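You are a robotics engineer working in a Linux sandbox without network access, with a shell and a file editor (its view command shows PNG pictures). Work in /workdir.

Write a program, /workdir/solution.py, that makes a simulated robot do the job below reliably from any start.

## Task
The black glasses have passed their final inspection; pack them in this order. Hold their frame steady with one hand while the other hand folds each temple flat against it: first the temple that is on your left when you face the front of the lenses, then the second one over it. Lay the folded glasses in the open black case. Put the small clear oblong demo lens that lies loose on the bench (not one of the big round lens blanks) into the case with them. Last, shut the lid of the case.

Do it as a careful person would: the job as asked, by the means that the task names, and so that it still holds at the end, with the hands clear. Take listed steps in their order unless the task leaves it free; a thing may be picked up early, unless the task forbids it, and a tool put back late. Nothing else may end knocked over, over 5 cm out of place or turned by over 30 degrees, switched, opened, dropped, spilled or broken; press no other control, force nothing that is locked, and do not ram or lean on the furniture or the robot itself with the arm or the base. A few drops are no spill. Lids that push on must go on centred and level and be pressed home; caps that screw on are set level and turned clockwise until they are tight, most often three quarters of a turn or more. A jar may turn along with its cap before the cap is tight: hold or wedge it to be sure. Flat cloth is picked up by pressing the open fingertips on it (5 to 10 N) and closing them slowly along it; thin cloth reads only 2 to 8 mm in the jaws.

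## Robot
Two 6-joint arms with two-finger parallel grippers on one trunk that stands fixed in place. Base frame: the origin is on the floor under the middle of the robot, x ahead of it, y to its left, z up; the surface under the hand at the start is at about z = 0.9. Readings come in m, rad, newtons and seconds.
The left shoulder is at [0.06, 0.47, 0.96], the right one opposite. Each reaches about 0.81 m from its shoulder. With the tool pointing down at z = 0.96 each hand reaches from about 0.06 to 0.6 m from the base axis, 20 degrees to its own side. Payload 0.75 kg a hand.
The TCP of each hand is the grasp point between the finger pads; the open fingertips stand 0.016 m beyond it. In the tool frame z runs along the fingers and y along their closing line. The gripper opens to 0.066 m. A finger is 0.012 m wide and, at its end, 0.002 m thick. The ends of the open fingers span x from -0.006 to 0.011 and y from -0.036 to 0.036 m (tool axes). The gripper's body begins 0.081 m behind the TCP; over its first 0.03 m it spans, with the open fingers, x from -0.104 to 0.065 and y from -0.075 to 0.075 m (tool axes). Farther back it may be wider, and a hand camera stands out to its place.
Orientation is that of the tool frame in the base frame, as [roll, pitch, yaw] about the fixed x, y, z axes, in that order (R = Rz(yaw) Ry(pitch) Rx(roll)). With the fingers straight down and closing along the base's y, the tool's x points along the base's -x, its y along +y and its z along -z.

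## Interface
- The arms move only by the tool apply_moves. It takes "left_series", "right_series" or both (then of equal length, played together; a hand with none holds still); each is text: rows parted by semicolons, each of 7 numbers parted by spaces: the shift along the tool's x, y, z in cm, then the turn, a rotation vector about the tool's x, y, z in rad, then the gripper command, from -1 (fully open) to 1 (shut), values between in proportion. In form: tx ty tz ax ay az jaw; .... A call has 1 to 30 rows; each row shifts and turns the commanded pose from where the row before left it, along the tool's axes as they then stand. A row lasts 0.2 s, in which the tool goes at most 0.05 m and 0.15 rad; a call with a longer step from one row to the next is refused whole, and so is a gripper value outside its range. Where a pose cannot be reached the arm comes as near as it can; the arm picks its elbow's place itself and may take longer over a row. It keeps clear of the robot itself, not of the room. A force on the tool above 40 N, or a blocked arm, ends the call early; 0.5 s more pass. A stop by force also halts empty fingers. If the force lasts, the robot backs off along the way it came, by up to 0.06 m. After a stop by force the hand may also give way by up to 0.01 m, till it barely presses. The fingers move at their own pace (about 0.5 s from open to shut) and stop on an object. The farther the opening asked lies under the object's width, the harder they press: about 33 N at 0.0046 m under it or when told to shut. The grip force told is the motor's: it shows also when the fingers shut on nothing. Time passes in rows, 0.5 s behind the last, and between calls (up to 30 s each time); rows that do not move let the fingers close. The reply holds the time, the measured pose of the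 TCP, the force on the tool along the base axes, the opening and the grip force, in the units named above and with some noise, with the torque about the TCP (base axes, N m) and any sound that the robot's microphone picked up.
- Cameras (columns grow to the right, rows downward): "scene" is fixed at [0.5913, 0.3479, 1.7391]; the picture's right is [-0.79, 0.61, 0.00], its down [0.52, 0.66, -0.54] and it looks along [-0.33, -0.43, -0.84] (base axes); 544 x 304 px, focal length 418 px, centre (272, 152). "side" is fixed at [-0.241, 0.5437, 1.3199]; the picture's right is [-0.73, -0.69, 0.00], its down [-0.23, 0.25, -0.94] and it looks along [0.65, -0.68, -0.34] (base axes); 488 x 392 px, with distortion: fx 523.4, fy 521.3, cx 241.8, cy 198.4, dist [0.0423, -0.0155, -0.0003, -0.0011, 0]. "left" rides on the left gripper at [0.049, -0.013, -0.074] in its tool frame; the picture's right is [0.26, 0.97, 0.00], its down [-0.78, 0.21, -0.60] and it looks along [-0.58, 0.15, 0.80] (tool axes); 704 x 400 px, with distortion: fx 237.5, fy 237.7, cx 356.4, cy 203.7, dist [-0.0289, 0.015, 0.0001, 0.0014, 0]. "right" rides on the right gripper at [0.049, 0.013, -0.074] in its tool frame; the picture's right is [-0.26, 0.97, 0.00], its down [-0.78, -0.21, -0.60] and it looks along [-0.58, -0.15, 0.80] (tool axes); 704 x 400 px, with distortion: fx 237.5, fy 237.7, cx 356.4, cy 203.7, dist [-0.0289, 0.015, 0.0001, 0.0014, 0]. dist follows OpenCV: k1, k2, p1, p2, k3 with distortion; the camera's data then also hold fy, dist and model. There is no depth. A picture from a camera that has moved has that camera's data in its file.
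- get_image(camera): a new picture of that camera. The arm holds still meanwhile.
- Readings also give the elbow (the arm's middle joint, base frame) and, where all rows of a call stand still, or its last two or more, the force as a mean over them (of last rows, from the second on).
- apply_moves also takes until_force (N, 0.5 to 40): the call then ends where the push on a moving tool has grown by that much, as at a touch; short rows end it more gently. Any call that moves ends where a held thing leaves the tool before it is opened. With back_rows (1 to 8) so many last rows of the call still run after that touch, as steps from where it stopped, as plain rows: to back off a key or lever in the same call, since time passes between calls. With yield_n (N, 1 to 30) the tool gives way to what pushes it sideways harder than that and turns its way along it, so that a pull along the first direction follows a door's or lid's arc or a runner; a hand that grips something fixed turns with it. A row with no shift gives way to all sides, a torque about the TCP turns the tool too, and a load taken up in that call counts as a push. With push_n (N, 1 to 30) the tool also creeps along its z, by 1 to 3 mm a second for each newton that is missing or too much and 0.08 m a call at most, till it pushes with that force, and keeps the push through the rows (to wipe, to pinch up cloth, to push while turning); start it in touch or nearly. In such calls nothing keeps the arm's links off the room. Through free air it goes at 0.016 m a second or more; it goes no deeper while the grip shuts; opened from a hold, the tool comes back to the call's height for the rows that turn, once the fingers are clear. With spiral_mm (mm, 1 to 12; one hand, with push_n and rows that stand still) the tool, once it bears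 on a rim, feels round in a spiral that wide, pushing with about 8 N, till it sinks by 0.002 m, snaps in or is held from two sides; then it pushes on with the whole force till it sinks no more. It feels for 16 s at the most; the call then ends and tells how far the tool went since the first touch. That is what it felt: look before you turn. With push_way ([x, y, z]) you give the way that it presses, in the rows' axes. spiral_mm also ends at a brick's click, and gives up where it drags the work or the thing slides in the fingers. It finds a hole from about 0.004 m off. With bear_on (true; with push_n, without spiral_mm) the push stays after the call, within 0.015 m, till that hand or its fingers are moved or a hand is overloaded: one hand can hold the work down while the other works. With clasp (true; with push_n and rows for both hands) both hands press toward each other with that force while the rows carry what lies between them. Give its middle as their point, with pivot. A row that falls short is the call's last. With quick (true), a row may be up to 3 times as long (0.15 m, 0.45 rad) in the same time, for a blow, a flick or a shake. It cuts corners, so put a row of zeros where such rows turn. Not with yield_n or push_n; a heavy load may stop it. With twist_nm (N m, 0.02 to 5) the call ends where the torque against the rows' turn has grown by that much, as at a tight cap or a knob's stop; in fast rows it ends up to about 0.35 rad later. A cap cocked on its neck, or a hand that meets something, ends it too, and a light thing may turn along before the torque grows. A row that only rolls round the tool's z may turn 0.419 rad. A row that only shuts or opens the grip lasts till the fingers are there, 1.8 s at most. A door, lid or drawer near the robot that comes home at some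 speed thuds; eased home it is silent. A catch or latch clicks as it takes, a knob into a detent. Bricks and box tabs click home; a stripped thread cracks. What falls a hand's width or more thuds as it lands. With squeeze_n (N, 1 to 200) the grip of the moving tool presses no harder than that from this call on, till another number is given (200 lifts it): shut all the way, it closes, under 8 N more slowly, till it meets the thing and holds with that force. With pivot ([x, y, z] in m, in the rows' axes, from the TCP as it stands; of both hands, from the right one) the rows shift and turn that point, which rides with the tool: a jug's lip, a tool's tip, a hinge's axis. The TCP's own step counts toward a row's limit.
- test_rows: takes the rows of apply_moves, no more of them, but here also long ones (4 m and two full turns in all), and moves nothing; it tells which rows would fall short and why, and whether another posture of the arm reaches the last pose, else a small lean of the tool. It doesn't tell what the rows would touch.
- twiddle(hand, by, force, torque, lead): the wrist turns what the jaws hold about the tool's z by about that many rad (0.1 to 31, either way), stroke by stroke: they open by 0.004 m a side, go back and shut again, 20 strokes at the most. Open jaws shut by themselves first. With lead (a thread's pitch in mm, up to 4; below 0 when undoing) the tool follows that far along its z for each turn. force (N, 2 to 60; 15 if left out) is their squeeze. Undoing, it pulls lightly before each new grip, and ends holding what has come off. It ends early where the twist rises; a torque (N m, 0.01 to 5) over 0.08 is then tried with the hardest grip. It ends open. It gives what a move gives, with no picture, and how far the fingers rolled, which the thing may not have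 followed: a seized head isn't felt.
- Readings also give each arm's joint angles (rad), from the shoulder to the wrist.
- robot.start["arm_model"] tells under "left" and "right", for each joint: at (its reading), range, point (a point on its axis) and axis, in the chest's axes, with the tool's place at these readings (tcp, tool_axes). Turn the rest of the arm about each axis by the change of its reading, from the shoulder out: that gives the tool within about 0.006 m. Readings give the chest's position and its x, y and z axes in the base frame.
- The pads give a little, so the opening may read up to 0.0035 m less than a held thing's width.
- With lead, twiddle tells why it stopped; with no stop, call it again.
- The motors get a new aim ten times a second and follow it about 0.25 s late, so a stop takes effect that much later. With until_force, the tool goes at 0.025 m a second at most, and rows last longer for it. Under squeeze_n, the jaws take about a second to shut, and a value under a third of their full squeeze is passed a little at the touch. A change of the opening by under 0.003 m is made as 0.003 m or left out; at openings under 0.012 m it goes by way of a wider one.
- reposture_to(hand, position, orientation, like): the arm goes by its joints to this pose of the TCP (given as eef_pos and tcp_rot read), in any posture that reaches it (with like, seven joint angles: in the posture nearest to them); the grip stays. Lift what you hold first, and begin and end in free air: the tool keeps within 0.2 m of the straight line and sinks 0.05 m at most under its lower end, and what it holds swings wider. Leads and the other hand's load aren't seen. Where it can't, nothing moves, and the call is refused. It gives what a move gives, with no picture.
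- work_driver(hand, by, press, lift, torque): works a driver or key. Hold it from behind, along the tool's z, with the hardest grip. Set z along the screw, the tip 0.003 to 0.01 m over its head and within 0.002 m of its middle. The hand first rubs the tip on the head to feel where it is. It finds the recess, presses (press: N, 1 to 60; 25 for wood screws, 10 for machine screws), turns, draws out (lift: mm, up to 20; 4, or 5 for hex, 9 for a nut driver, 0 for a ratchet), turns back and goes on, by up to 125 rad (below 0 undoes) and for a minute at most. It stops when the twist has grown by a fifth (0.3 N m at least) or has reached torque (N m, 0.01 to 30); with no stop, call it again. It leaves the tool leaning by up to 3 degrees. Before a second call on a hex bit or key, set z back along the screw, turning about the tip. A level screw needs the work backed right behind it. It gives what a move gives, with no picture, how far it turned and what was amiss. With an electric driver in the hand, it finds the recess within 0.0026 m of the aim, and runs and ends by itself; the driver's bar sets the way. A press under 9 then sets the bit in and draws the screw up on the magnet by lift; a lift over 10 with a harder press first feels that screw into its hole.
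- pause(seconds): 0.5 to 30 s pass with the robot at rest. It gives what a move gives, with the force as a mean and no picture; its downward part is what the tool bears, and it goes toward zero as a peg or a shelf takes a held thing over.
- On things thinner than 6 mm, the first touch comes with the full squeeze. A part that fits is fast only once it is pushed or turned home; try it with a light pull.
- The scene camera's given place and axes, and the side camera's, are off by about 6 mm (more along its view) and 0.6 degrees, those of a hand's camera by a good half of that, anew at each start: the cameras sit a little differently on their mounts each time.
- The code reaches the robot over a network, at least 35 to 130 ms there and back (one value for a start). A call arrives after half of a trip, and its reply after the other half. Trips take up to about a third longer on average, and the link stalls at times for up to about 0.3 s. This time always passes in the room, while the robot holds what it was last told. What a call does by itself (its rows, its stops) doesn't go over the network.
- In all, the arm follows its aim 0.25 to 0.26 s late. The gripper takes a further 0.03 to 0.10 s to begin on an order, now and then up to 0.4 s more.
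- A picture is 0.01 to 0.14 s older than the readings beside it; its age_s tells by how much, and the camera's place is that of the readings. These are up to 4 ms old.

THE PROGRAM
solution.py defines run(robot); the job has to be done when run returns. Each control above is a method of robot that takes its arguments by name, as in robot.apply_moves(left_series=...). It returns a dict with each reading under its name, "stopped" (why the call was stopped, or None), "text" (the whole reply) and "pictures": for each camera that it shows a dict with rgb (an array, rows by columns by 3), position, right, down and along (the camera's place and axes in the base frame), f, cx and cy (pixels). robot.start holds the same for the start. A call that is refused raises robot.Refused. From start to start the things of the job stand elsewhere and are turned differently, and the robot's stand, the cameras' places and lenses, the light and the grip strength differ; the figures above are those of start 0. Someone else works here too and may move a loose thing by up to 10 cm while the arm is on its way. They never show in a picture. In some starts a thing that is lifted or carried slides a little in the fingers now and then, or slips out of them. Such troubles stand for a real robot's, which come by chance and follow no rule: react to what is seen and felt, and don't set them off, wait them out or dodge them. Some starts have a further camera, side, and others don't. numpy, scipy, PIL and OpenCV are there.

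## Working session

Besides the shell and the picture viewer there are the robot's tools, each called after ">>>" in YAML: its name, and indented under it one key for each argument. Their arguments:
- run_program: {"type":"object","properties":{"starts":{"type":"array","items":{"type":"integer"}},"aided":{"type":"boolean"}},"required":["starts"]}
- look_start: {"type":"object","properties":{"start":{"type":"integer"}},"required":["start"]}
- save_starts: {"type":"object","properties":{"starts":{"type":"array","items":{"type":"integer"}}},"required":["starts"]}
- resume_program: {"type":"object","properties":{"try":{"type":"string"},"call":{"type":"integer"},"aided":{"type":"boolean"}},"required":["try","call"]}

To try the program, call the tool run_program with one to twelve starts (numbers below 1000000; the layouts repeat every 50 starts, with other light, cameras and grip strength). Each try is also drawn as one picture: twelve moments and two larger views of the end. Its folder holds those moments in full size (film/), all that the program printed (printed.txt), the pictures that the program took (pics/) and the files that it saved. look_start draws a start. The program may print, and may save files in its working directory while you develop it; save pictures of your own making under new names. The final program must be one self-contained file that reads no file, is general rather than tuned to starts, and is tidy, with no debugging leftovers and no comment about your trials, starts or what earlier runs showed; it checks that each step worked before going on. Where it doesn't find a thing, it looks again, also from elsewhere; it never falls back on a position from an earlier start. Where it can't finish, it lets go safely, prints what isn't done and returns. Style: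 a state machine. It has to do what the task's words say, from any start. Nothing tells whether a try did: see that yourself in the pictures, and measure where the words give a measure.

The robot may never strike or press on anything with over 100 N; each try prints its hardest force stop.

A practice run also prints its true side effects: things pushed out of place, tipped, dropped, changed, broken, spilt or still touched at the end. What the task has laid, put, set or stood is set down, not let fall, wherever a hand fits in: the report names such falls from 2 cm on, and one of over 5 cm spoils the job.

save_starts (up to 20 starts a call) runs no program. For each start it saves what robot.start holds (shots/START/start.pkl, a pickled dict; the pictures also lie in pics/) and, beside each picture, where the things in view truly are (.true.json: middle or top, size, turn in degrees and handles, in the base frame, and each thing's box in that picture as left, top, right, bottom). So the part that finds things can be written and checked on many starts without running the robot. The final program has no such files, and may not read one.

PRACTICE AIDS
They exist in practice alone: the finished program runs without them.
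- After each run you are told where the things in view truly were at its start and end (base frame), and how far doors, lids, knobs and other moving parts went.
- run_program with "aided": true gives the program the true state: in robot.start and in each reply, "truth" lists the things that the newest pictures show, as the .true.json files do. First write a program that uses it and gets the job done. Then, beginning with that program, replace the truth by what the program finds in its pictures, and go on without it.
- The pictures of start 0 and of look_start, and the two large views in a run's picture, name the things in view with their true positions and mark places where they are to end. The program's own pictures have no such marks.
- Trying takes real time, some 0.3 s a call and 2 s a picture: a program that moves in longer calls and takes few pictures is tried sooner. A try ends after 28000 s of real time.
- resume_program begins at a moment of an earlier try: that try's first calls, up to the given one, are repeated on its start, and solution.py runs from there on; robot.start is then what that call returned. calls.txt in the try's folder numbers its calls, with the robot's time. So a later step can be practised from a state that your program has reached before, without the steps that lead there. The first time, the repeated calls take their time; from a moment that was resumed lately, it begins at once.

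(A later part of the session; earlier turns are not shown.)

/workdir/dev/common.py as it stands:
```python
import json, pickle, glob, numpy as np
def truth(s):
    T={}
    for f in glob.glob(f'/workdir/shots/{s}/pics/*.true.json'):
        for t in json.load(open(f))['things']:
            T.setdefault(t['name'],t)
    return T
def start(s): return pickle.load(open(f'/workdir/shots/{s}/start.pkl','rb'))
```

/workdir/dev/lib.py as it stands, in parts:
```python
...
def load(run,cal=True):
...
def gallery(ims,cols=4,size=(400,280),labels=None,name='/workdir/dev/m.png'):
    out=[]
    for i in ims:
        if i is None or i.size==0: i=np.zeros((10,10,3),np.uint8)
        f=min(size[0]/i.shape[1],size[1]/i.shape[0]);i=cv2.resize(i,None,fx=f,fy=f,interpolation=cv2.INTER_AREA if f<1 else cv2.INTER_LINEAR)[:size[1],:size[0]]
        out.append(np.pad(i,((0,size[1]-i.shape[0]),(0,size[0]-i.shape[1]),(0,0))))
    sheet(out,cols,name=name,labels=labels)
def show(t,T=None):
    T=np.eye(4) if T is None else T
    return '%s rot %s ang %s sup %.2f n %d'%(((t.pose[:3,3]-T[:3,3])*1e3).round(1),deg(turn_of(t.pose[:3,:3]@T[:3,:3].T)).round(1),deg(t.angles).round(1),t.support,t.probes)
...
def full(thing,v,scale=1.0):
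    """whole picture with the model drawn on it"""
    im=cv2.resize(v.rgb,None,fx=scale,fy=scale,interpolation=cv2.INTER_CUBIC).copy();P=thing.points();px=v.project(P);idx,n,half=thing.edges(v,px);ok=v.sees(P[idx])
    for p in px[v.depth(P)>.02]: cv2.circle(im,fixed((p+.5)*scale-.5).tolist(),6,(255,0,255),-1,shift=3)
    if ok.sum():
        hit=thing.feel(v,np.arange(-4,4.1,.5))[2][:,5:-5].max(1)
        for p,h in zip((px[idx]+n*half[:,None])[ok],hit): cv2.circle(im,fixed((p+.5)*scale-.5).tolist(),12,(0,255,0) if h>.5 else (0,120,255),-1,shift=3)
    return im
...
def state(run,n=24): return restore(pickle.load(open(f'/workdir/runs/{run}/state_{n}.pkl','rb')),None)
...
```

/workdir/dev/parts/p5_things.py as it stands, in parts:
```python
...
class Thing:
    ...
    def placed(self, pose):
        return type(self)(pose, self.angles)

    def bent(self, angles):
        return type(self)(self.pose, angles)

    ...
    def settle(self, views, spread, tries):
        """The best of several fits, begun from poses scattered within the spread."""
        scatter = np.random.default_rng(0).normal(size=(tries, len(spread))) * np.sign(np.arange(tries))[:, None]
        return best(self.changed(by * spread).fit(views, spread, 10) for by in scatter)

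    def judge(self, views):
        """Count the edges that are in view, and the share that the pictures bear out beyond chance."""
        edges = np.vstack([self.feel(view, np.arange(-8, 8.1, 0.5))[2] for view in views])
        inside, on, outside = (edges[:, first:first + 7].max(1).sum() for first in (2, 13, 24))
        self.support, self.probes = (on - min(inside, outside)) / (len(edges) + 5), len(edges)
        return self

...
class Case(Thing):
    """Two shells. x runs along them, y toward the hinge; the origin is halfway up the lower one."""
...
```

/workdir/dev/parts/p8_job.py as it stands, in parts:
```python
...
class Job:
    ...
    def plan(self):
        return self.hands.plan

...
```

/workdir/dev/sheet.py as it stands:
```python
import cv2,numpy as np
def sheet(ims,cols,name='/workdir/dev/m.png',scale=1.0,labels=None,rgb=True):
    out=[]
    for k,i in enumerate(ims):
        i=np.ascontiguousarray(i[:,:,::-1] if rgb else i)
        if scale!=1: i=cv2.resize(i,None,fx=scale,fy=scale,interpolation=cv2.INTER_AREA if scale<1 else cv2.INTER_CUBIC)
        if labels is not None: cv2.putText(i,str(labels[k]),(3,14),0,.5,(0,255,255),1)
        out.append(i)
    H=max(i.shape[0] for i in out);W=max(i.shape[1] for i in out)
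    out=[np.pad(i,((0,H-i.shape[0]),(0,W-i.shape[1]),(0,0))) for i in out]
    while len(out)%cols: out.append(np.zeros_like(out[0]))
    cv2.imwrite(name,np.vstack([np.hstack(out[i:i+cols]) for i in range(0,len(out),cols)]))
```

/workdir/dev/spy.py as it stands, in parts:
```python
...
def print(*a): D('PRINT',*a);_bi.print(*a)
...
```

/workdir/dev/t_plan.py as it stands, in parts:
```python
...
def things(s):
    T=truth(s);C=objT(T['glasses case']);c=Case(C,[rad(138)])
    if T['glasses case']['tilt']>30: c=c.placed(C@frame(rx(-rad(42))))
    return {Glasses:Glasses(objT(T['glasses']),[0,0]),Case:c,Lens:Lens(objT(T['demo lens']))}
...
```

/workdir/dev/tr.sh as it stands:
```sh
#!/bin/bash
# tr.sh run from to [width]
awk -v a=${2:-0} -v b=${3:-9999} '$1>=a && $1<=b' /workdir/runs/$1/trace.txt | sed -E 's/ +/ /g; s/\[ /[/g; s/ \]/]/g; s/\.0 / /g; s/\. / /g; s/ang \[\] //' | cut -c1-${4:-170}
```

>>> run_program:
  starts: [22,23,24,25,26,27,28,29,30]
  aided: true

```text
start 22: the program ran to its end; ended at 312 s after 183 calls; force stops 0; side effects: none; picture: runs/025_start22/film.png
truly, at the start (base frame, m): glasses middle [0.305, -0.062, 0.918], turned -101.0 degrees; left temple middle [0.389, -0.008, 0.907], turned to 0.0 degrees (shut 0.0, open 89.0); right temple middle [0.361, -0.145, 0.907], turned to 0.0 degrees (shut 0.0, open 89.0); black glasses case top [0.411, 0.161, 0.903], turned -164.0 degrees; demo lens middle [0.364, -0.3, 0.902], turned 118.0 degrees; glasses case middle [0.411, 0.159, 0.915], turned -164.0 degrees; black case lid middle [0.432, 0.087, 0.946], turned to 138.0 degrees (shut 0.0, open 138.0); spray button middle [0.57, 0.014, 0.982], slid to -0.0 (shut 0.0, open 0.005); lens spray middle [0.57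, 0.014, 0.938], turned -90.0 degrees; lens envelope middle [0.547, -0.17, 0.9], turned -91.0 degrees; lens envelope middle [0.548, -0.078, 0.9], turned -92.0 degrees; lid middle [0.656, -0.05, 1.037], turned -82.0 degrees; precision screwdriver middle [0.609, -0.028, 0.904], turned -29.0 degrees
truly, at the end (base frame, m): glasses middle [0.413, 0.179, 0.921], turned -166.0 degrees; left temple middle [0.418, 0.169, 0.91], turned to 89.0 degrees (shut 0.0, open 89.0); right temple middle [0.415, 0.164, 0.91], turned to 85.2 degrees (shut 0.0, open 89.0); black glasses case top [0.415, 0.171, 0.903], turned -165.0 degrees; demo lens middle [0.423, 0.153, 0.911], turned 17.0 degrees; glasses case middle [0.415, 0.169, 0.915], turned -165.0 degrees; black case lid middle [0.415, 0.17, 0.944], turned to 0.2 degrees (shut 0.0, open 138.0); paper towel middle [0.467, 0.541, 0.902], its own corners [[0.383, 0.653, 0.904], [0.374, 0.435, 0.901], [0.55, 0.427, 0.9], [0.56, 0.646, 0.9]], 100% lying open; order card middle [0.541, -0.567, 1.148], turned -89.0 degrees; lens cloth middle [0.362, -0.675, 0.901], its own corners [[0.35, -0.601, 0.903], [0.298, -0.715, 0.902], [0.373, -0.747, 0.903], [0.423, -0.634, 0.9]], 97% lying open; lens envelope middle [0.547, -0.17, 0.9], turned -91.0 degrees; used lens block middle [0.434, -0.705, 0.904], turned -90.0 degrees; edger window middle [0.621, 0.547, 1.207], slid to -0.0 (shut 0.0, open 0.2); backing strip middle [0.634, -0.296, 0.9], turned -94.0 degrees; pliers handle middle [0.639, -0.295, 0.905], turned to 0.0 degrees (shut 0.0, open 30.0)
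truly, parts that move: left temple turns from 0 (shut) to 89 (open) degrees: 0 at the start, 0 to 89 on the way, 89 at the end; right temple turns from 0 (shut) to 89 (open) degrees: 0 at the start, 0 to 85.2 on the way, 85.2 at the end; black case lid turns from 0 (shut) to 138 (open) degrees: 138 at the start, 0.2 to 138 on the way, 0.2 at the end; spray button slides from 0 (shut) to 5 (open) mm: -0 at the start, -0 to -0 on the way, -0 at the end; pliers handle turns from 0 (shut) to 30 (open) degrees: 0 at the start, 0 to 0 on the way, 0 at the end; edger window slides from 0 (shut) to 200 (open) mm: -0 at the start, -0 to -0 on the way, -0 at the end
The glasses and the lens are packed.

start 23: the program ran to its end; ended at 316 s after 203 calls; force stops 0; side effects: none; picture: runs/025_start23/film.png
truly, at the start (base frame, m): glasses middle [0.32, -0.09, 0.918], turned -61.0 degrees; left temple middle [0.347, 0.006, 0.907], turned to 0.0 degrees (shut 0.0, open 89.0); right temple middle [0.416, -0.116, 0.907], turned to 0.0 degrees (shut 0.0, open 89.0); black glasses case top [0.418, 0.188, 0.903], turned -138.0 degrees; demo lens middle [0.384, -0.231, 0.902], turned 85.0 degrees; glasses case middle [0.419, 0.187, 0.915], turned -138.0 degrees; black case lid middle [0.47, 0.13, 0.946], turned to 138.0 degrees (shut 0.0, open 138.0); spray button middle [0.57, 0.114, 0.982], slid to -0.0 (shut 0.0, open 0.005); lens spray middle [0.57, 0.114, 0.938], turned -90.0 degrees; lens envelope middle [0.547, -0.07, 0.9], turned -92.0 degrees; lens envelope middle [0.548, 0.022, 0.9], turned -92.0 degrees; lid middle [0.656, 0.05, 1.037], turned -82.0 degrees; precision screwdriver middle [0.609, 0.072, 0.904], turned -29.0 degrees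; rinse bottle middle [0.656, 0.05, 0.97], turned -82.0 degrees; order card middle [0.541, -0.467, 1.148], turned -89.0 degrees
truly, at the end (base frame, m): glasses middle [0.409, 0.201, 0.921], turned -138.0 degrees; left temple middle [0.417, 0.195, 0.91], turned to 89.0 degrees (shut 0.0, open 89.0); right temple middle [0.417, 0.188, 0.91], turned to 85.2 degrees (shut 0.0, open 89.0); black glasses case top [0.414, 0.193, 0.903], turned -138.0 degrees; demo lens middle [0.426, 0.179, 0.911], turned 45.0 degrees; glasses case middle [0.415, 0.192, 0.915], turned -138.0 degrees; black case lid middle [0.415, 0.192, 0.944], turned to 0.2 degrees (shut 0.0, open 138.0); lens cloth middle [0.362, -0.575, 0.901], its own corners [[0.35, -0.501, 0.903], [0.298, -0.615, 0.902], [0.373, -0.647, 0.903], [0.422, -0.534, 0.9]], 97% lying open; order card middle [0.541, -0.467, 1.148], turned -89.0 degrees; spray button middle [0.57, 0.114, 0.982], slid to -0.0 (shut 0.0, open 0.005); lens spray middle [0.57, 0.114, 0.938], turned -90.0 degrees
truly, parts that move: left temple turns from 0 (shut) to 89 (open) degrees: 0 at the start, 0 to 89 on the way, 89 at the end; right temple turns from 0 (shut) to 89 (open) degrees: 0 at the start, 0 to 85.2 on the way, 85.2 at the end; black case lid turns from 0 (shut) to 138 (open) degrees: 138 at the start, 0.2 to 138 on the way, 0.2 at the end; spray button slides from 0 (shut) to 5 (open) mm: -0 at the start, -0 to -0 on the way, -0 at the end; pliers handle turns from 0 (shut) to 30 (open) degrees: 0 at the start, 0 to 0 on the way, 0 at the end
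The glasses and the lens are packed.

start 24: the program ran to its end; ended at 245 s after 225 calls; force stops 0; side effects: none; picture: runs/025_start24/film.png
truly, at the start (base frame, m): glasses middle [0.373, -0.046, 0.918], turned -64.0 degrees; left temple middle [0.406, 0.048, 0.907], turned to 0.0 degrees (shut 0.0, open 89.0); right temple middle [0.468, -0.077, 0.907], turned to 0.0 degrees (shut 0.0, open 89.0); black glasses case top [0.374, 0.155, 0.903], turned -26.0 degrees; demo lens middle [0.439, -0.201, 0.902], turned 81.0 degrees; glasses case middle [0.375, 0.156, 0.915], turned -26.0 degrees; black case lid middle [0.408, 0.224, 0.946], turned to 138.0 degrees (shut 0.0, open 138.0); order card middle [0.591, -0.467, 1.148], turned -89.0 degrees; lens cloth middle [0.412, -0.575, 0.901], its own corners [[0.4, -0.501, 0.903], [0.348, -0.615, 0.902], [0.423, -0.647, 0.903], [0.473, -0.534, 0.9]], 97% lying open; used lens block middle [0.484, -0.605, 0.904], turned -90.0 degrees; spray button middle [0.62, 0.114, 0.982], slid to -0.0 (shut 0.0, open 0.005); lens spray middle [0.62, 0.114, 0.938], turned -90.0 degrees; lens envelope middle [0.598, 0.022, 0.9], turned -92.0 degrees
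truly, at the end (base frame, m): glasses middle [0.339, 0.016, 0.918], turned -99.0 degrees; left temple middle [0.349, 0.016, 0.907], turned to 89.0 degrees (shut 0.0, open 89.0); right temple middle [0.353, 0.011, 0.907], turned to 85.2 degrees (shut 0.0, open 89.0); black glasses case top [0.374, 0.155, 0.903], turned -26.0 degrees; demo lens middle [0.439, -0.201, 0.902], turned 81.0 degrees; glasses case middle [0.375, 0.156, 0.915], turned -26.0 degrees; black case lid middle [0.408, 0.224, 0.946], turned to 138.0 degrees (shut 0.0, open 138.0); lens cloth middle [0.412, -0.575, 0.901], its own corners [[0.4, -0.501, 0.903], [0.348, -0.615, 0.902], [0.423, -0.647, 0.903], [0.473, -0.534, 0.9]], 97% lying open; order card middle [0.591, -0.467, 1.148], turned -89.0 degrees; used lens block middle [0.484, -0.605, 0.904], turned -90.0 degrees; paper towel middle [0.517, 0.641, 0.902], its own corners [[0.433, 0.753, 0.904], [0.424, 0.535, 0.901], [0.6, 0.527, 0.9], [0.61, 0.746, 0.9]], 100% lying open
truly, parts that move: left temple turns from 0 (shut) to 89 (open) degrees: 0 at the start, 0 to 89 on the way, 89 at the end; right temple turns from 0 (shut) to 89 (open) degrees: 0 at the start, 0 to 85.2 on the way, 85.2 at the end; black case lid turns from 0 (shut) to 138 (open) degrees: 138 at the start, 138 to 138 on the way, 138 at the end; spray button slides from 0 (shut) to 5 (open) mm: -0 at the start, -0 to -0 on the way, -0 at the end; pliers handle turns from 0 (shut) to 30 (open) degrees: 0 at the start, 0 to 0 on the way, 0 at the end
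FOLD_SECOND: the temple does not lie flat
FOLD_SECOND: the temple does not lie flat
FOLD_SECOND: the temple does not lie flat
FOLD_SECOND: the temple does not lie flat
FOLD_SECOND: the temple does not lie flat
FOLD_SECOND: the temple does not lie flat
FOLD_SECOND: the temple does not lie flat
FOLD_SECOND: the temple does not lie flat
FOLD_SECOND: the temple does not lie flat
FOLD_SECOND: the temple does not lie flat
FOLD_SECOND: the temple does not lie flat
FOLD_SECOND: the temple does not lie flat
Not done: folding and packing the glasses, packing the demo lens, shutting the lid.

start 25: the program ran to its end; ended at 304 s after 185 calls; force stops 0; side effects: none; picture: runs/025_start25/film.png
truly, at the start (base frame, m): glasses middle [0.317, -0.029, 0.918], turned -123.0 degrees; left temple middle [0.415, -0.01, 0.907], turned to 0.0 degrees (shut 0.0, open 89.0); right temple middle [0.338, -0.127, 0.907], turned to 0.0 degrees (shut 0.0, open 89.0); black glasses case top [0.442, 0.23, 0.903], turned 153.0 degrees; demo lens middle [0.363, -0.247, 0.902], turned 89.0 degrees; glasses case middle [0.441, 0.229, 0.915], turned 153.0 degrees; black case lid middle [0.406, 0.161, 0.946], turned to 138.0 degrees (shut 0.0, open 138.0); spray button middle [0.57, 0.064, 0.982], slid to -0.0 (shut 0.0, open 0.005); lens envelope middle [0.547, -0.12, 0.9], turned -91.0 degrees; lens envelope middle [0.548, -0.028, 0.9], turned -92.0 degrees; lens spray middle [0.57, 0.064, 0.938], turned -90.0 degrees; lid middle [0.656, 0.0, 1.037], turned -82.0 degrees; rinse bottle middle [0.656, 0.0, 0.97], turned -82.0 degrees; precision screwdriver middle [0.609, 0.022, 0.904], turned -29.0 degrees
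truly, at the end (base frame, m): glasses middle [0.448, 0.243, 0.921], turned 152.0 degrees; left temple middle [0.445, 0.232, 0.91], turned to 89.0 degrees (shut 0.0, open 89.0); right temple middle [0.439, 0.231, 0.91], turned to 85.2 degrees (shut 0.0, open 89.0); black glasses case top [0.443, 0.232, 0.903], turned 153.0 degrees; demo lens middle [0.438, 0.219, 0.911], turned -23.0 degrees; glasses case middle [0.443, 0.231, 0.915], turned 153.0 degrees; black case lid middle [0.443, 0.231, 0.944], turned to 0.2 degrees (shut 0.0, open 138.0); order card middle [0.541, -0.517, 1.148], turned -89.0 degrees; lens cloth middle [0.362, -0.625, 0.901], its own corners [[0.35, -0.551, 0.903], [0.298, -0.665, 0.902], [0.373, -0.697, 0.903], [0.423, -0.584, 0.9]], 97% lying open; paper towel middle [0.467, 0.591, 0.902], its own corners [[0.383, 0.703, 0.904], [0.374, 0.485, 0.901], [0.55, 0.477, 0.9], [0.56, 0.696, 0.9]], 100% lying open; used lens block middle [0.434, -0.655, 0.904], turned -90.0 degrees; lens envelope middle [0.547, -0.12, 0.9], turned -91.0 degrees
truly, parts that move: left temple turns from 0 (shut) to 89 (open) degrees: 0 at the start, 0 to 89 on the way, 89 at the end; right temple turns from 0 (shut) to 89 (open) degrees: 0 at the start, 0 to 85.2 on the way, 85.2 at the end; black case lid turns from 0 (shut) to 138 (open) degrees: 138 at the start, 0.2 to 138 on the way, 0.2 at the end; spray button slides from 0 (shut) to 5 (open) mm: -0 at the start, -0 to -0 on the way, -0 at the end; pliers handle turns from 0 (shut) to 30 (open) degrees: 0 at the start, 0 to 0 on the way, 0 at the end; edger window slides from 0 (shut) to 200 (open) mm: -0 at the start, -0 to -0 on the way, -0 at the end; edger start button slides from 0 (shut) to 2 (open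) mm: -0 at the start, -0 to -0 on the way, -0 at the end
TAKE_LENS: lost track of the demo lens: seen elsewhere
The glasses and the lens are packed.

start 26: the program ran to its end; ended at 441 s after 273 calls; force stops 0; side effects: none; picture: runs/025_start26/film.png
truly, at the start (base frame, m): glasses middle [0.385, -0.068, 0.918], turned -91.0 degrees; left temple middle [0.457, 0.001, 0.907], turned to 0.0 degrees (shut 0.0, open 89.0); right temple middle [0.455, -0.139, 0.907], turned to 0.0 degrees (shut 0.0, open 89.0); black glasses case top [0.431, 0.128, 0.903], turned -144.0 degrees; demo lens middle [0.466, -0.188, 0.902], turned -22.0 degrees; glasses case middle [0.432, 0.127, 0.915], turned -144.0 degrees; black case lid middle [0.477, 0.066, 0.946], turned to 138.0 degrees (shut 0.0, open 138.0); spray button middle [0.62, 0.064, 0.982], slid to -0.0 (shut 0.0, open 0.005); lens envelope middle [0.597, -0.12, 0.9], turned -91.0 degrees; lens spray middle [0.62, 0.064, 0.938], turned -90.0 degrees; lens envelope middle [0.598, -0.028, 0.9], turned -92.0 degrees
truly, at the end (base frame, m): glasses middle [0.427, 0.135, 0.921], turned -145.0 degrees; left temple middle [0.434, 0.127, 0.91], turned to 89.0 degrees (shut 0.0, open 89.0); right temple middle [0.433, 0.121, 0.91], turned to 85.0 degrees (shut 0.0, open 89.0); black glasses case top [0.431, 0.127, 0.903], turned -144.0 degrees; demo lens middle [0.44, 0.11, 0.911], turned -143.0 degrees; glasses case middle [0.431, 0.126, 0.915], turned -144.0 degrees; black case lid middle [0.431, 0.126, 0.944], turned to 0.2 degrees (shut 0.0, open 138.0); lens cloth middle [0.412, -0.625, 0.901], its own corners [[0.4, -0.551, 0.903], [0.348, -0.665, 0.902], [0.423, -0.697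, 0.903], [0.473, -0.584, 0.9]], 97% lying open; order card middle [0.591, -0.517, 1.148], turned -89.0 degrees; paper towel middle [0.517, 0.591, 0.902], its own corners [[0.433, 0.703, 0.904], [0.424, 0.485, 0.901], [0.6, 0.477, 0.9], [0.61, 0.696, 0.9]], 100% lying open; used lens block middle [0.484, -0.655, 0.904], turned -90.0 degrees
truly, parts that move: left temple turns from 0 (shut) to 89 (open) degrees: 0 at the start, 0 to 89 on the way, 89 at the end; right temple turns from 0 (shut) to 89 (open) degrees: 0 at the start, 0 to 85.2 on the way, 85 at the end; black case lid turns from 0 (shut) to 138 (open) degrees: 138 at the start, 0.2 to 138 on the way, 0.2 at the end; spray button slides from 0 (shut) to 5 (open) mm: -0 at the start, -0 to -0 on the way, -0 at the end; pliers handle turns from 0 (shut) to 30 (open) degrees: 0 at the start, 0 to 0 on the way, 0 at the end
TAKE_LENS: the grip has missed: the fingers stopped 0 mm apart
The glasses and the lens are packed.

start 27: the program ran to its end; ended at 345 s after 224 calls; force stops 0; side effects: none; picture: runs/025_start27/film.png
truly, at the start (base frame, m): glasses middle [0.412, -0.075, 0.918], turned -97.0 degrees; left temple middle [0.491, -0.014, 0.907], turned to 0.0 degrees (shut 0.0, open 89.0); right temple middle [0.475, -0.153, 0.907], turned to 0.0 degrees (shut 0.0, open 89.0); black glasses case top [0.465, 0.168, 0.903], turned -30.0 degrees; demo lens middle [0.489, -0.303, 0.902], turned -17.0 degrees; glasses case middle [0.466, 0.169, 0.915], turned -30.0 degrees; black case lid middle [0.503, 0.235, 0.946], turned to 138.0 degrees (shut 0.0, open 138.0); spray button middle [0.67, 0.064, 0.982], slid to -0.0 (shut 0.0, open 0.005)
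truly, at the end (base frame, m): glasses middle [0.456, 0.215, 0.921], turned -49.0 degrees; left temple middle [0.462, 0.223, 0.91], turned to 89.0 degrees (shut 0.0, open 89.0); right temple middle [0.469, 0.223, 0.91], turned to 85.2 degrees (shut 0.0, open 89.0); black glasses case top [0.46, 0.218, 0.903], turned -47.0 degrees; demo lens middle [0.475, 0.231, 0.911], turned 133.0 degrees; glasses case middle [0.461, 0.219, 0.915], turned -47.0 degrees; black case lid middle [0.489, 0.245, 0.971], turned to 70.3 degrees (shut 0.0, open 138.0); lens cloth middle [0.462, -0.625, 0.901], its own corners [[0.45, -0.551, 0.903], [0.398, -0.665, 0.902], [0.473, -0.697, 0.903], [0.522, -0.584, 0.9]], 97% lying open; order card middle [0.641, -0.517, 1.148], turned -89.0 degrees; paper towel middle [0.567, 0.59, 0.902], its own corners [[0.483, 0.703, 0.904], [0.474, 0.485, 0.901], [0.651, 0.477, 0.9], [0.66, 0.696, 0.9]], 100% lying open
truly, parts that move: left temple turns from 0 (shut) to 89 (open) degrees: 0 at the start, 0 to 89 on the way, 89 at the end; right temple turns from 0 (shut) to 89 (open) degrees: 0 at the start, 0 to 85.2 on the way, 85.2 at the end; black case lid turns from 0 (shut) to 138 (open) degrees: 138 at the start, 70.3 to 138 on the way, 70.3 at the end; spray button slides from 0 (shut) to 5 (open) mm: -0 at the start, -0 to -0 on the way, -0 at the end; pliers handle turns from 0 (shut) to 30 (open) degrees: 0 at the start, 0 to 0 on the way, 0 at the end; edger window slides from 0 (shut) to 200 (open) mm: -0 at the start, -0 to -0 on the way, -0 at the end
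STOW_GLASSES: lost track of the case: seen elsewhere
SHUT_LID: lost track of the case: not seen in place
SHUT_LID: lost track of the case: not seen in place
SHUT_LID: lost track of the case: not seen in place
SHUT_LID: lost track of the case: not seen in place
The glasses and the lens are packed.

start 28: the program ran to its end; ended at 297 s after 185 calls; force stops 0; side effects: none; picture: runs/025_start28/film.png
truly, at the start (base frame, m): glasses middle [0.312, -0.017, 0.918], turned -127.0 degrees; left temple middle [0.411, -0.005, 0.907], turned to 0.0 degrees (shut 0.0, open 89.0); right temple middle [0.326, -0.116, 0.907], turned to 0.0 degrees (shut 0.0, open 89.0); black glasses case top [0.418, 0.156, 0.903], turned 4.0 degrees; demo lens middle [0.359, -0.255, 0.902], turned 67.0 degrees; glasses case middle [0.418, 0.158, 0.915], turned 4.0 degrees; black case lid middle [0.413, 0.233, 0.946], turned to 138.0 degrees (shut 0.0, open 138.0); spray button middle [0.57, 0.114, 0.982], slid to -0.0 (shut 0.0, open 0.005); lens spray middle [0.57, 0.114, 0.938], turned -90.0 degrees; lens envelope middle [0.547, -0.07, 0.9], turned -91.0 degrees; lens envelope middle [0.548, 0.022, 0.9], turned -92.0 degrees; lid middle [0.656, 0.05, 1.037], turned -82.0 degrees; precision screwdriver middle [0.609, 0.072, 0.904], turned -29.0 degrees; rinse bottle middle [0.656, 0.05, 0.97], turned -82.0 degrees
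truly, at the end (base frame, m): glasses middle [0.415, 0.131, 0.921], turned 5.0 degrees; left temple middle [0.413, 0.142, 0.91], turned to 89.0 degrees (shut 0.0, open 89.0); right temple middle [0.417, 0.146, 0.91], turned to 85.2 degrees (shut 0.0, open 89.0); black glasses case top [0.416, 0.144, 0.903], turned 4.0 degrees; demo lens middle [0.417, 0.162, 0.907], turned 4.0 degrees; glasses case middle [0.416, 0.146, 0.915], turned 4.0 degrees; black case lid middle [0.412, 0.193, 0.97], turned to 84.0 degrees (shut 0.0, open 138.0); lens cloth middle [0.362, -0.575, 0.901], its own corners [[0.35, -0.501, 0.903], [0.298, -0.615, 0.902], [0.373, -0.647, 0.903], [0.423, -0.534, 0.9]], 97% lying open; order card middle [0.541, -0.467, 1.148], turned -89.0 degrees; used lens block middle [0.434, -0.605, 0.904], turned -90.0 degrees; paper towel middle [0.467, 0.641, 0.902], its own corners [[0.383, 0.753, 0.904], [0.374, 0.535, 0.901], [0.55, 0.527, 0.9], [0.56, 0.746, 0.9]], 100% lying open; spray button middle [0.57, 0.114, 0.982], slid to -0.0 (shut 0.0, open 0.005); lens spray middle [0.57, 0.114, 0.938], turned -90.0 degrees
truly, parts that move: left temple turns from 0 (shut) to 89 (open) degrees: 0 at the start, 0 to 89 on the way, 89 at the end; right temple turns from 0 (shut) to 89 (open) degrees: 0 at the start, 0 to 85.2 on the way, 85.2 at the end; black case lid turns from 0 (shut) to 138 (open) degrees: 138 at the start, 84 to 138 on the way, 84 at the end; spray button slides from 0 (shut) to 5 (open) mm: -0 at the start, -0 to -0 on the way, -0 at the end; pliers handle turns from 0 (shut) to 30 (open) degrees: 0 at the start, 0 to 0 on the way, 0 at the end; edger window slides from 0 (shut) to 200 (open) mm: -0 at the start, -0 to -0 on the way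, -0 at the end
SET_DOWN: a move was cut short: stopped in row 6 (right hand): the held thing left the tool; the commanded pose is now the measured one
RECOVER: lost track of the demo lens: slipped out of the fingers
TAKE_LENS: lost track of the demo lens: seen elsewhere
STOW_LENS: a move was cut short: stopped in row 4 (left hand): the held thing left the tool; the commanded pose is now the measured one
RECOVER: lost track of the demo lens: slipped out of the fingers
The glasses and the lens are packed.

start 29: the program ran to its end; ended at 338 s after 201 calls; force stops 0; side effects: none; picture: runs/025_start29/film.png
truly, at the start (base frame, m): glasses middle [0.364, -0.064, 0.918], turned -117.0 degrees; left temple middle [0.459, -0.035, 0.907], turned to 0.0 degrees (shut 0.0, open 89.0); right temple middle [0.395, -0.159, 0.907], turned to 0.0 degrees (shut 0.0, open 89.0); black glasses case top [0.442, 0.186, 0.903], turned 77.0 degrees; demo lens middle [0.437, -0.299, 0.902], turned -138.0 degrees; glasses case middle [0.44, 0.186, 0.915], turned 77.0 degrees; black case lid middle [0.367, 0.203, 0.946], turned to 138.0 degrees (shut 0.0, open 138.0); spray button middle [0.62, 0.064, 0.982], slid to -0.0 (shut 0.0, open 0.005); lens envelope middle [0.597, -0.12, 0.9], turned -92.0 degrees; lens envelope middle [0.598, -0.028, 0.9], turned -92.0 degrees; lens spray middle [0.62, 0.064, 0.938], turned -90.0 degrees
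truly, at the end (base frame, m): glasses middle [0.456, 0.18, 0.921], turned 76.0 degrees; left temple middle [0.445, 0.181, 0.91], turned to 89.0 degrees (shut 0.0, open 89.0); right temple middle [0.442, 0.186, 0.91], turned to 85.1 degrees (shut 0.0, open 89.0); black glasses case top [0.444, 0.183, 0.903], turned 77.0 degrees; demo lens middle [0.43, 0.186, 0.911], turned -102.0 degrees; glasses case middle [0.442, 0.184, 0.915], turned 77.0 degrees; black case lid middle [0.443, 0.184, 0.944], turned to 0.2 degrees (shut 0.0, open 138.0); lens cloth middle [0.412, -0.625, 0.901], its own corners [[0.4, -0.551, 0.903], [0.348, -0.665, 0.902], [0.423, -0.697, 0.903], [0.472, -0.584, 0.9]], 97% lying open; order card middle [0.591, -0.517, 1.148], turned -89.0 degrees; paper towel middle [0.517, 0.59, 0.902], its own corners [[0.433, 0.703, 0.904], [0.424, 0.485, 0.901], [0.601, 0.477, 0.9], [0.61, 0.696, 0.9]], 100% lying open; used lens block middle [0.484, -0.655, 0.904], turned -90.0 degrees
truly, parts that move: left temple turns from 0 (shut) to 89 (open) degrees: 0 at the start, 0 to 89 on the way, 89 at the end; right temple turns from 0 (shut) to 89 (open) degrees: 0 at the start, 0 to 85.2 on the way, 85.1 at the end; black case lid turns from 0 (shut) to 138 (open) degrees: 138 at the start, 0.2 to 138 on the way, 0.2 at the end; spray button slides from 0 (shut) to 5 (open) mm: -0 at the start, -0 to -0 on the way, -0 at the end; pliers handle turns from 0 (shut) to 30 (open) degrees: 0 at the start, 0 to 0 on the way, 0 at the end
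The glasses and the lens are packed.

start 30: the program ran to its end; ended at 298 s after 181 calls; force stops 0; side effects: none; picture: runs/025_start30/film.png
truly, at the start (base frame, m): glasses middle [0.345, -0.105, 0.918], turned -82.0 degrees; left temple middle [0.406, -0.026, 0.907], turned to 0.0 degrees (shut 0.0, open 89.0); right temple middle [0.425, -0.164, 0.907], turned to 0.0 degrees (shut 0.0, open 89.0); black glasses case top [0.382, 0.2, 0.903], turned -135.0 degrees; demo lens middle [0.391, -0.239, 0.902], turned -14.0 degrees; glasses case middle [0.383, 0.199, 0.915], turned -135.0 degrees; black case lid middle [0.437, 0.146, 0.946], turned to 138.0 degrees (shut 0.0, open 138.0); spray button middle [0.57, 0.014, 0.982], slid to -0.0 (shut 0.0, open 0.005); lens spray middle [0.57, 0.014, 0.938], turned -90.0 degrees; lens envelope middle [0.547, -0.17, 0.9], turned -91.0 degrees; lens envelope middle [0.548, -0.078, 0.9], turned -92.0 degrees; lid middle [0.656, -0.05, 1.037], turned -82.0 degrees; precision screwdriver middle [0.609, -0.028, 0.904], turned -29.0 degrees
truly, at the end (base frame, m): glasses middle [0.373, 0.208, 0.921], turned -134.0 degrees; left temple middle [0.382, 0.202, 0.91], turned to 89.0 degrees (shut 0.0, open 89.0); right temple middle [0.382, 0.196, 0.91], turned to 85.2 degrees (shut 0.0, open 89.0); black glasses case top [0.379, 0.204, 0.903], turned -134.0 degrees; demo lens middle [0.393, 0.192, 0.911], turned 47.0 degrees; glasses case middle [0.38, 0.203, 0.915], turned -134.0 degrees; black case lid middle [0.379, 0.204, 0.944], turned to 0.2 degrees (shut 0.0, open 138.0); paper towel middle [0.467, 0.541, 0.902], its own corners [[0.383, 0.653, 0.904], [0.374, 0.435, 0.901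], [0.55, 0.427, 0.9], [0.56, 0.646, 0.9]], 100% lying open; order card middle [0.541, -0.567, 1.148], turned -89.0 degrees; lens cloth middle [0.362, -0.675, 0.901], its own corners [[0.35, -0.601, 0.903], [0.298, -0.715, 0.902], [0.373, -0.747, 0.903], [0.423, -0.634, 0.9]], 97% lying open; lens envelope middle [0.547, -0.17, 0.9], turned -91.0 degrees; backing strip middle [0.634, -0.296, 0.9], turned -94.0 degrees; edger window middle [0.621, 0.547, 1.207], slid to -0.0 (shut 0.0, open 0.2); pliers handle middle [0.639, -0.295, 0.905], turned to 0.0 degrees (shut 0.0, open 30.0); pliers middle [0.633, -0.272, 0.905], turned -106.0 degrees
truly, parts that move: left temple turns from 0 (shut) to 89 (open) degrees: 0 at the start, 0 to 89 on the way, 89 at the end; right temple turns from 0 (shut) to 89 (open) degrees: 0 at the start, 0 to 85.2 on the way, 85.2 at the end; black case lid turns from 0 (shut) to 138 (open) degrees: 138 at the start, 0.2 to 138 on the way, 0.2 at the end; spray button slides from 0 (shut) to 5 (open) mm: -0 at the start, -0 to -0 on the way, -0 at the end; pliers handle turns from 0 (shut) to 30 (open) degrees: 0 at the start, 0 to 0 on the way, 0 at the end; edger window slides from 0 (shut) to 200 (open) mm: -0 at the start, -0 to -0 on the way, -0 at the end
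The glasses and the lens are packed.
```

```bash
cd /workdir/dev; ./tr.sh 025_start24 24 90 150; echo; ./tr.sh 025_start27 60 9999 180 | grep -v "load\|temple"; echo;  ./tr.sh 025_start28 150 9999 180 | grep -v "load\|temple"
```

```text
 24 21 found Case [377.3 156.2 916.6] rot [1.3 -0.7 -26.8] ang [140.3] sup 0.67/1040
 24 21 found Glasses [375.3 -47.5 919.6] rot [-0.4 -0.2 -64.1] ang [-0.3 -0.2] sup 0.89/1932
 24 21 found Lens [440.2 -204.2 904.] rot [0.6 -0.2 -99.7] sup 0.55/604
 24 21 edge 0.30000000000000004
 24 21 TAKE_GLASSES cpu 13 | sses [373 -46 918] y-64 t0 l 0 r 0 lens [439 -201 902] y81 t0 case [375 156 915] y-26 t0 b 138.0
 24 21 errand left lean 24 
 27 43 track Glasses [374.8 -44.6 919.8] rot [0.9 -0.2 -64.] ang [-0.3 -0.2] sup 0.83/104 newest 0.83/104
 32 47 track Glasses [375 -44.7 919.8] rot [1.4 0.2 -63.9] ang [-0.3 0.1] sup 0.80/197 newest 0.72/90
 40 56 grasp left 0.0064
 42 57 load Glasses [45.4 5.2 2.2] rot [177.6 -25.5 -175.4] ang [-0.3 0.4] sup 0.65/66 w 0.0064 err [1 3 3.] tilt 2/2
 42 57 FOLD_FIRST cpu 15 | sses [363 -32 939] y-62 t2 l 0 r 0.1 lens [439 -201 902] y81 t0 case [375 156 915] y-26 t0 b 138.0
 44 63 load Glasses [45.4 5.2 2.2] rot [177.6 -25.5 -175.4] ang [-0.3 0.4] sup 0.60/66 w 0.0064 err [2 -1 4.] tilt 38/39
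 45 63 temple Glasses [45.4 5.2 2.2] rot [177.6 -25.5 -175.4] ang [0 0.4] sup 0.00/0 | sses [359 23 997] y155 t38 l 0 r 0.1 lens [439 -201 902] y81 t0
 51 75 temple Glasses [45.4 5.2 2.2] rot [177.6 -25.5 -175.4] ang [82.5 0.4] sup 0.00/0 | sses [359 23 999] y155 t38 l 81.1 r 0.1 lens [439 -201 902] 
 53 77 temple Glasses [45.4 5.2 2.2] rot [177.6 -25.5 -175.4] ang [88 0.4] sup 0.00/0 | sses [359 23 999] y155 t38 l 87.1 r 0.1 lens [439 -201 902] y8
 55 78 temple Glasses [45.4 5.2 2.2] rot [177.6 -25.5 -175.4] ang [89 0.4] sup 0.00/0 | sses [359 24 999] y155 t38 l 89 r 0.1 lens [439 -201 902] y81 
 57 80 temple Glasses [45.4 5.2 2.2] rot [177.6 -25.5 -175.4] ang [89 0.4] sup 0.00/0 | sses [359 24 1000] y155 t38 l 89 r 0.1 lens [439 -201 902] y81
 57 80 FOLD_SECOND cpu 17 | sses [359 24 1000] y155 t38 l 89 r 0.1 lens [439 -201 902] y81 t0 case [375 156 915] y-26 t0 b 138.0
 58 80 load Glasses [45.4 5.2 2.2] rot [177.6 -25.5 -175.4] ang [89 0.4] sup 0.55/84 w 0.0064 err [3 -2 4.] tilt 38/39
 59 80 temple Glasses [45.4 5.2 2.2] rot [177.6 -25.5 -175.4] ang [89 0.5] sup 0.00/0 | sses [359 24 1000] y155 t38 l 89 r 0.1 lens [439 -201 902] y81
 67 105 temple Glasses [45.4 5.2 2.2] rot [177.6 -25.5 -175.4] ang [89 75.5] sup 0.00/0 | sses [358 24 1004] y155 t38 l 89 r 74.2 lens [439 -201 902] 
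 69 106 temple Glasses [45.4 5.2 2.2] rot [177.6 -25.5 -175.4] ang [89 83.5] sup 0.00/0 | sses [358 23 1004] y155 t38 l 89 r 82.4 lens [439 -201 902] 
 71 108 temple Glasses [45.4 5.2 2.2] rot [177.6 -25.5 -175.4] ang [89 69.] sup 0.00/0 | sses [359 24 1004] y155 t38 l 89 r 85.2 lens [439 -201 902] y
 73 109 temple Glasses [45.4 5.2 2.2] rot [177.6 -25.5 -175.4] ang [89 69.] sup 0.00/0 | sses [359 24 1005] y155 t38 l 89 r 85.2 lens [439 -201 902] y
 73 109 PRINT FOLD_SECOND: the temple does not lie flat
 73 109 RECOVER cpu 19 | sses [359 24 1005] y155 t38 l 89 r 85.2 lens [439 -201 902] y81 t0 case [375 156 915] y-26 t0 b 138.0
 74 109 load Glasses [45.4 5.2 2.2] rot [177.6 -25.5 -175.4] ang [89 69.] sup 0.23/76 w 0.0064 err [2 -2 4.] tilt 38/39
 74 109 FOLD_SECOND cpu 19 | sses [359 24 1005] y155 t38 l 89 r 85.2 lens [439 -201 902] y81 t0 case [375 156 915] y-26 t0 b 138.0
 75 109 load Glasses [45.4 5.2 2.2] rot [177.6 -25.5 -175.4] ang [89 69.] sup 0.25/76 w 0.0064 err [2 -2 4.] tilt 38/39
 76 109 temple Glasses [45.4 5.2 2.2] rot [177.6 -25.5 -175.4] ang [89 69.] sup 0.00/0 | sses [359 24 1005] y155 t38 l 89 r 85.2 lens [439 -201 902] y
 82 116 temple Glasses [45.4 5.2 2.2] rot [177.6 -25.5 -175.4] ang [89 69.] sup 0.00/0 | sses [358 24 1005] y155 t38 l 89 r 85.2 lens [439 -201 902] y
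 84 118 temple Glasses [45.4 5.2 2.2] rot [177.6 -25.5 -175.4] ang [89 68.] sup 0.00/0 | sses [361 26 1004] y156 t38 l 89 r 85.2 lens [439 -201 902] y
 86 120 temple Glasses [45.4 5.2 2.2] rot [177.6 -25.5 -175.4] ang [89 68.5] sup 0.00/0 | sses [360 25 1005] y156 t38 l 89 r 85.2 lens [439 -201 902] 
 86 120 PRINT FOLD_SECOND: the temple does not lie flat
 86 120 RECOVER cpu 20 | sses [360 25 1005] y156 t38 l 89 r 85.2 lens [439 -201 902] y81 t0 case [375 156 915] y-26 t0 b 138.0
 87 120 load Glasses [45.4 5.2 2.2] rot [177.6 -25.5 -175.4] ang [89 68.5] sup 0.33/76 w 0.0064 err [2 -2 5.] tilt 38/39
 87 120 FOLD_SECOND cpu 20 | sses [360 25 1005] y156 t38 l 89 r 85.2 lens [439 -201 902] y81 t0 case [375 156 915] y-26 t0 b 138.0
 88 120 load Glasses [45.4 5.2 2.2] rot [177.6 -25.5 -175.4] ang [89 68.5] sup 0.32/76 w 0.0064 err [2 -2 5.] tilt 38/39
 89 120 temple Glasses [45.4 5.2 2.2] rot [177.6 -25.5 -175.4] ang [89 68.5] sup 0.00/0 | sses [360 25 1005] y156 t38 l 89 r 85.2 lens [439 -201 902] 

 68 107 STOW_GLASSES cpu 19 | sses [396 63 948] y170 t37 l 89 r 85.2 lens [489 -303 902] y-17 t0 case [461 224 920] y-47 t10 b 138.0
 74 123 lose Case [513.7 274.4 938.8] rot [-40.4 0.2 133.3] ang [130.9] sup 0.68/147 seen elsewhere
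 74 123 PRINT STOW_GLASSES: lost track of the case: seen elsewhere
 74 123 RECOVER cpu 20 | sses [431 199 1075] y-124 t26 l 89 r 85.2 lens [489 -303 902] y-17 t0 case [461 224 920] y-47 t10 b 138.0
 81 130 found Case [455.9 219.8 917.9] rot [-5 -0.8 -46.9] ang [145.5] sup 0.65/436
 81 130 STOW_GLASSES cpu 21 | sses [452 287 1038] y-170 t26 l 89 r 85.1 lens [489 -303 902] y-17 t0 case [461 224 920] y-47 t10 b 138.0
 85 134 track Case [455.9 219.5 918.2] rot [-5.8 -1.2 -46.8] ang [145.4] sup 0.73/287 newest 0.79/143
 87 140 track Case [456 221.9 918.7] rot [-5.4 -1 -47.5] ang [144.6] sup 0.67/90 newest 0.67/90
 90 142 track Case [456.1 221.9 918.3] rot [-5.1 -0.8 -47.4] ang [145.] sup 0.62/151 newest 0.51/60
 100 159 track Case [453.1 218.1 916.] rot [-1.4 0.2 -46.8] ang [136.6] sup 0.64/517 newest 0.52/190
 100 159 packed Glasses [-1.4 -5.2 4.6] rot [1.8 0.7 -2.7] ang [89.1 85.5] 0.66
 100 159 TAKE_LENS cpu 21 | sses [453 217 921] y-50 t0 l 89 r 85.2 lens [489 -303 902] y-17 t0 case [459 222 915] y-47 t0 b 138.0
 100 159 errand right lean 30 Lens [410 -0 902.5] rot [0 0 -20.] sup 0.00/0
 103 171 track Lens [486.5 -301.5 900.] rot [-0.2 -0.3 -16.7] sup 0.90/80 newest 0.90/80
 106 173 track Lens [486.6 -301.5 900.] rot [-0.4 -0.4 -16.9] sup 0.91/160 newest 0.88/80
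 110 179 grasp right 0.0310
 112 180 SET_DOWN cpu 22 | sses [453 217 921] y-50 t0 l 89 r 85.2 lens [475 -297 930] y-17 t1 case [459 222 915] y-47 t0 b 138.0
 122 192 track Lens [412.7 -0.9 900.2] rot [-0.3 -0.6 -20.3] sup 0.89/80 newest 0.89/80
 122 192 TAKE_LENS cpu 22 | sses [453 217 921] y-50 t0 l 89 r 85.2 lens [416 -2 902] y-21 t0 case [459 222 915] y-47 t0 b 138.0
 122 192 errand left lean 20 
 125 203 track Lens [410.2 -6.1 901.4] rot [-0.7 -0.5 -19.6] sup 0.81/80 newest 0.81/80
 129 206 track Lens [410.1 -6.3 900.6] rot [-1.2 -0.4 -19.8] sup 0.83/160 newest 0.82/80
 133 212 grasp left 0.0509
 135 214 STOW_LENS cpu 23 | sses [453 217 921] y-50 t0 l 89 r 85.2 lens [421 9 931] y-21 t1 case [459 222 915] y-47 t0 b 138.0
 139 219 track Case [452 217 915.] rot [-0.7 0 -46.6] ang [138.1] sup 0.60/338 newest 0.70/168
 141 224 track Case [453.7 217.3 914.8] rot [-0.4 0 -46.7] ang [138.] sup 0.79/131 newest 0.79/131
 144 227 track Case [453.8 217.7 915.] rot [-0 -0.2 -46.8] ang [138.3] sup 0.76/236 newest 0.73/105
 155 242 track Case [453.6 217.6 913.8] rot [0.2 -0.4 -46.9] ang [138.7] sup 0.79/490 newest 0.79/164
 155 242 packed Glasses [-0.6 -6.2 6.] rot [-0.4 -0.1 -2.9] ang [88.9 85.4] 0.73
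 155 242 packed Lens [0.7 17.6 -6.1] rot [21.4 -0.8 179.4] 0.73
 155 242 RAISE_LID cpu 24 | sses [453 217 921] y-50 t0 l 89 r 85.2 lens [472 233 911] y132 t22 case [459 222 915] y-47 t0 b 138.0
 155 242 lidgrip goal 76 shift 0.000 phi 45 cant 0
 157 249 track Case [453.1 215 913.7] rot [0.3 -0.1 -46.6] ang [140.1] sup 0.51/96 newest 0.51/96
 162 253 track Case [453.3 215.5 914.4] rot [0.9 -0.1 -46.6] ang [140.5] sup 0.55/156 newest 0.61/57
 167 259 grasp left 0.0115
 177 278 lid Case [456.3 214.3 913.4] rot [-0 -0 -46.5] ang [71.4] sup 0.62/434
 177 278 SHUT_LID cpu 24 | sses [456 215 921] y-49 t0 l 89 r 85.2 lens [475 231 911] y133 t22 case [461 219 915] y-47 t0 b 70.3
 179 283 track Case [456.3 214.3 913.4] rot [-0 -0 -46.5] ang [71.4] sup 0.62/434 newest 0.30/59
 181 284 lose Case [456.3 214.3 913.4] rot [-0 -0 -46.5] ang [71.4] sup 0.62/434 not seen in place
 181 284 PRINT SHUT_LID: lost track of the case: not seen in place
 181 284 RECOVER cpu 25 | sses [456 215 921] y-49 t0 l 89 r 85.2 lens [475 231 911] y133 t22 case [461 219 915] y-47 t0 b 70.3
 187 292 found Case [455.9 214.4 914.] rot [-0.2 0 -46.5] ang [70.2] sup 0.65/424
 187 292 SHUT_LID cpu 26 | sses [456 215 921] y-49 t0 l 89 r 85.2 lens [475 231 911] y133 t22 case [461 219 915] y-47 t0 b 70.3
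 189 297 track Case [455.9 214.4 914.] rot [-0.2 0 -46.5] ang [70.2] sup 0.65/424 newest 0.41/58
 191 299 lose Case [455.9 214.4 914.] rot [-0.2 0 -46.5] ang [70.2] sup 0.65/424 not seen in place
 191 299 PRINT SHUT_LID: lost track of the case: not seen in place
 191 299 RECOVER cpu 27 | sses [456 215 921] y-49 t0 l 89 r 85.2 lens [475 231 911] y133 t22 case [461 219 915] y-47 t0 b 70.3
 197 306 found Case [456.1 214.4 913.8] rot [-0.2 -0 -46.5] ang [70.3] sup 0.66/422
 197 306 SHUT_LID cpu 28 | sses [456 215 921] y-49 t0 l 89 r 85.2 lens [475 231 911] y133 t22 case [461 219 915] y-47 t0 b 70.3
 199 311 track Case [456.1 214.4 913.8] rot [-0.2 -0 -46.5] ang [70.3] sup 0.66/422 newest 0.40/58
 202 314 lose Case [456.1 214.4 913.8] rot [-0.2 -0 -46.5] ang [70.3] sup 0.66/422 not seen in place
 202 314 PRINT SHUT_LID: lost track of the case: not seen in place
 202 314 RECOVER cpu 29 | sses [456 215 921] y-49 t0 l 89 r 85.2 lens [475 231 911] y133 t22 case [461 219 915] y-47 t0 b 70.3
 208 321 found Case [455.9 214.5 913.8] rot [-0.3 -0 -46.5] ang [70.1] sup 0.64/424
 208 321 SHUT_LID cpu 30 | sses [456 215 921] y-49 t0 l 89 r 85.2 lens [475 231 911] y133 t22 case [461 219 915] y-47 t0 b 70.3
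 210 327 track Case [455.9 214.5 913.8] rot [-0.3 -0 -46.5] ang [70.1] sup 0.64/424 newest 0.43/58
 217 333 lose Case [455.9 214.5 913.8] rot [-0.3 -0 -46.5] ang [70.1] sup 0.64/424 not seen in place
 217 333 PRINT SHUT_LID: lost track of the case: not seen in place
 217 333 RECOVER cpu 31 | sses [456 215 921] y-49 t0 l 89 r 85.2 lens [475 231 911] y133 t22 case [461 219 915] y-47 t0 b 70.3
 223 340 found Case [454.1 212.9 912.4] rot [0.6 0.3 133.3] ang [-7.9] sup 0.67/137
 223 340 FINISH cpu 32 | sses [456 215 921] y-49 t0 l 89 r 85.2 lens [475 231 911] y133 t22 case [461 219 915] y-47 t0 b 70.3
 224 345 PRINT The glasses and the lens are packed.
 224 345 END real 468 s, cpu 32 s | sses [456 215 921] y-49 t0 l 89 r 85.2 lens [475 231 911] y133 t22 case [461 219 915] y-47 t0 b 70.3

 151 245 track Case [428.4 158 911.4] rot [-0.2 -0 4.] ang [138.4] sup 0.64/239 newest 0.65/150
 153 247 track Case [428.1 158.1 911.4] rot [0 0.3 4.] ang [138.6] sup 0.67/114 newest 0.67/114
 156 249 track Case [428.3 158.3 911.3] rot [0 0.4 4.] ang [138.3] sup 0.63/210 newest 0.59/96
 166 261 track Case [428.7 157.5 910.9] rot [0.1 0.1 4.1] ang [139.] sup 0.62/414 newest 0.55/175
 166 261 packed Glasses [-1.1 -14.2 6.6] rot [0.9 0.1 1.8] ang [88.5 85.] 0.66
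 166 261 packed Lens [1.8 17 -6.9] rot [19.8 0.6 179.5] 0.49
 166 261 RAISE_LID cpu 24 | sses [418 142 921] y5 t0 l 89 r 85.2 lens [419 174 907] y3 t162 case [418 158 915] y4 t0 b 138.0
 166 261 lidgrip goal 76 shift 0.000 phi 45 cant 36
 168 266 track Case [428.4 158.8 911.3] rot [0.3 0.3 3.8] ang [140.] sup 0.57/105 newest 0.57/105
 171 269 track Case [427.1 159.2 912.1] rot [0.4 0.5 3.8] ang [139.5] sup 0.62/160 newest 0.60/57
 174 274 grasp left 0.0118
 184 292 lid Case [425.9 146.6 911.] rot [-0.1 0.3 4.] ang [0.] sup 0.00/0
 184 292 FINISH cpu 25 | sses [415 131 921] y5 t0 l 89 r 85.2 lens [417 162 907] y4 t161 case [416 146 915] y4 t0 b 84.0
 185 297 PRINT The glasses and the lens are packed.
 185 297 END real 437 s, cpu 25 s | sses [415 131 921] y5 t0 l 89 r 85.2 lens [417 162 907] y4 t161 case [416 146 915] y4 t0 b 84.0
```

```bash
cd /workdir/dev; cat > t_x.py <<'E'
from lib import *
ims=[];lab=[]
for run,ns,n0,ang in (('025_start28',range(178,185),166,84),('025_start27',range(218,224),177,70)):
    L,b,V=load(run)
    c=state(run,n0).plan.things[Case].bent([rad(ang)])
    W=[v for v in V if v.n in ns]
    c=c.settle(W,Case.PUSHED,12);print(show(c))
    for v in W: ims.append(full(c,v));t=c.placed(c.pose).judge([v]);lab.append(f'{run} {v.n} {t.support:.2f}/{t.probes}')
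gallery(ims,3,(528,300),lab)
E
python3 t_x.py
```

```text
[426.1 146.9 911. ] rot [0.1 0.2 4.2] ang [84.7] sup 0.53 n 322
[456.1 214.5 913.2] rot [ -0.1  -0.1 -46.6] ang [70.5] sup 0.63 n 424
```

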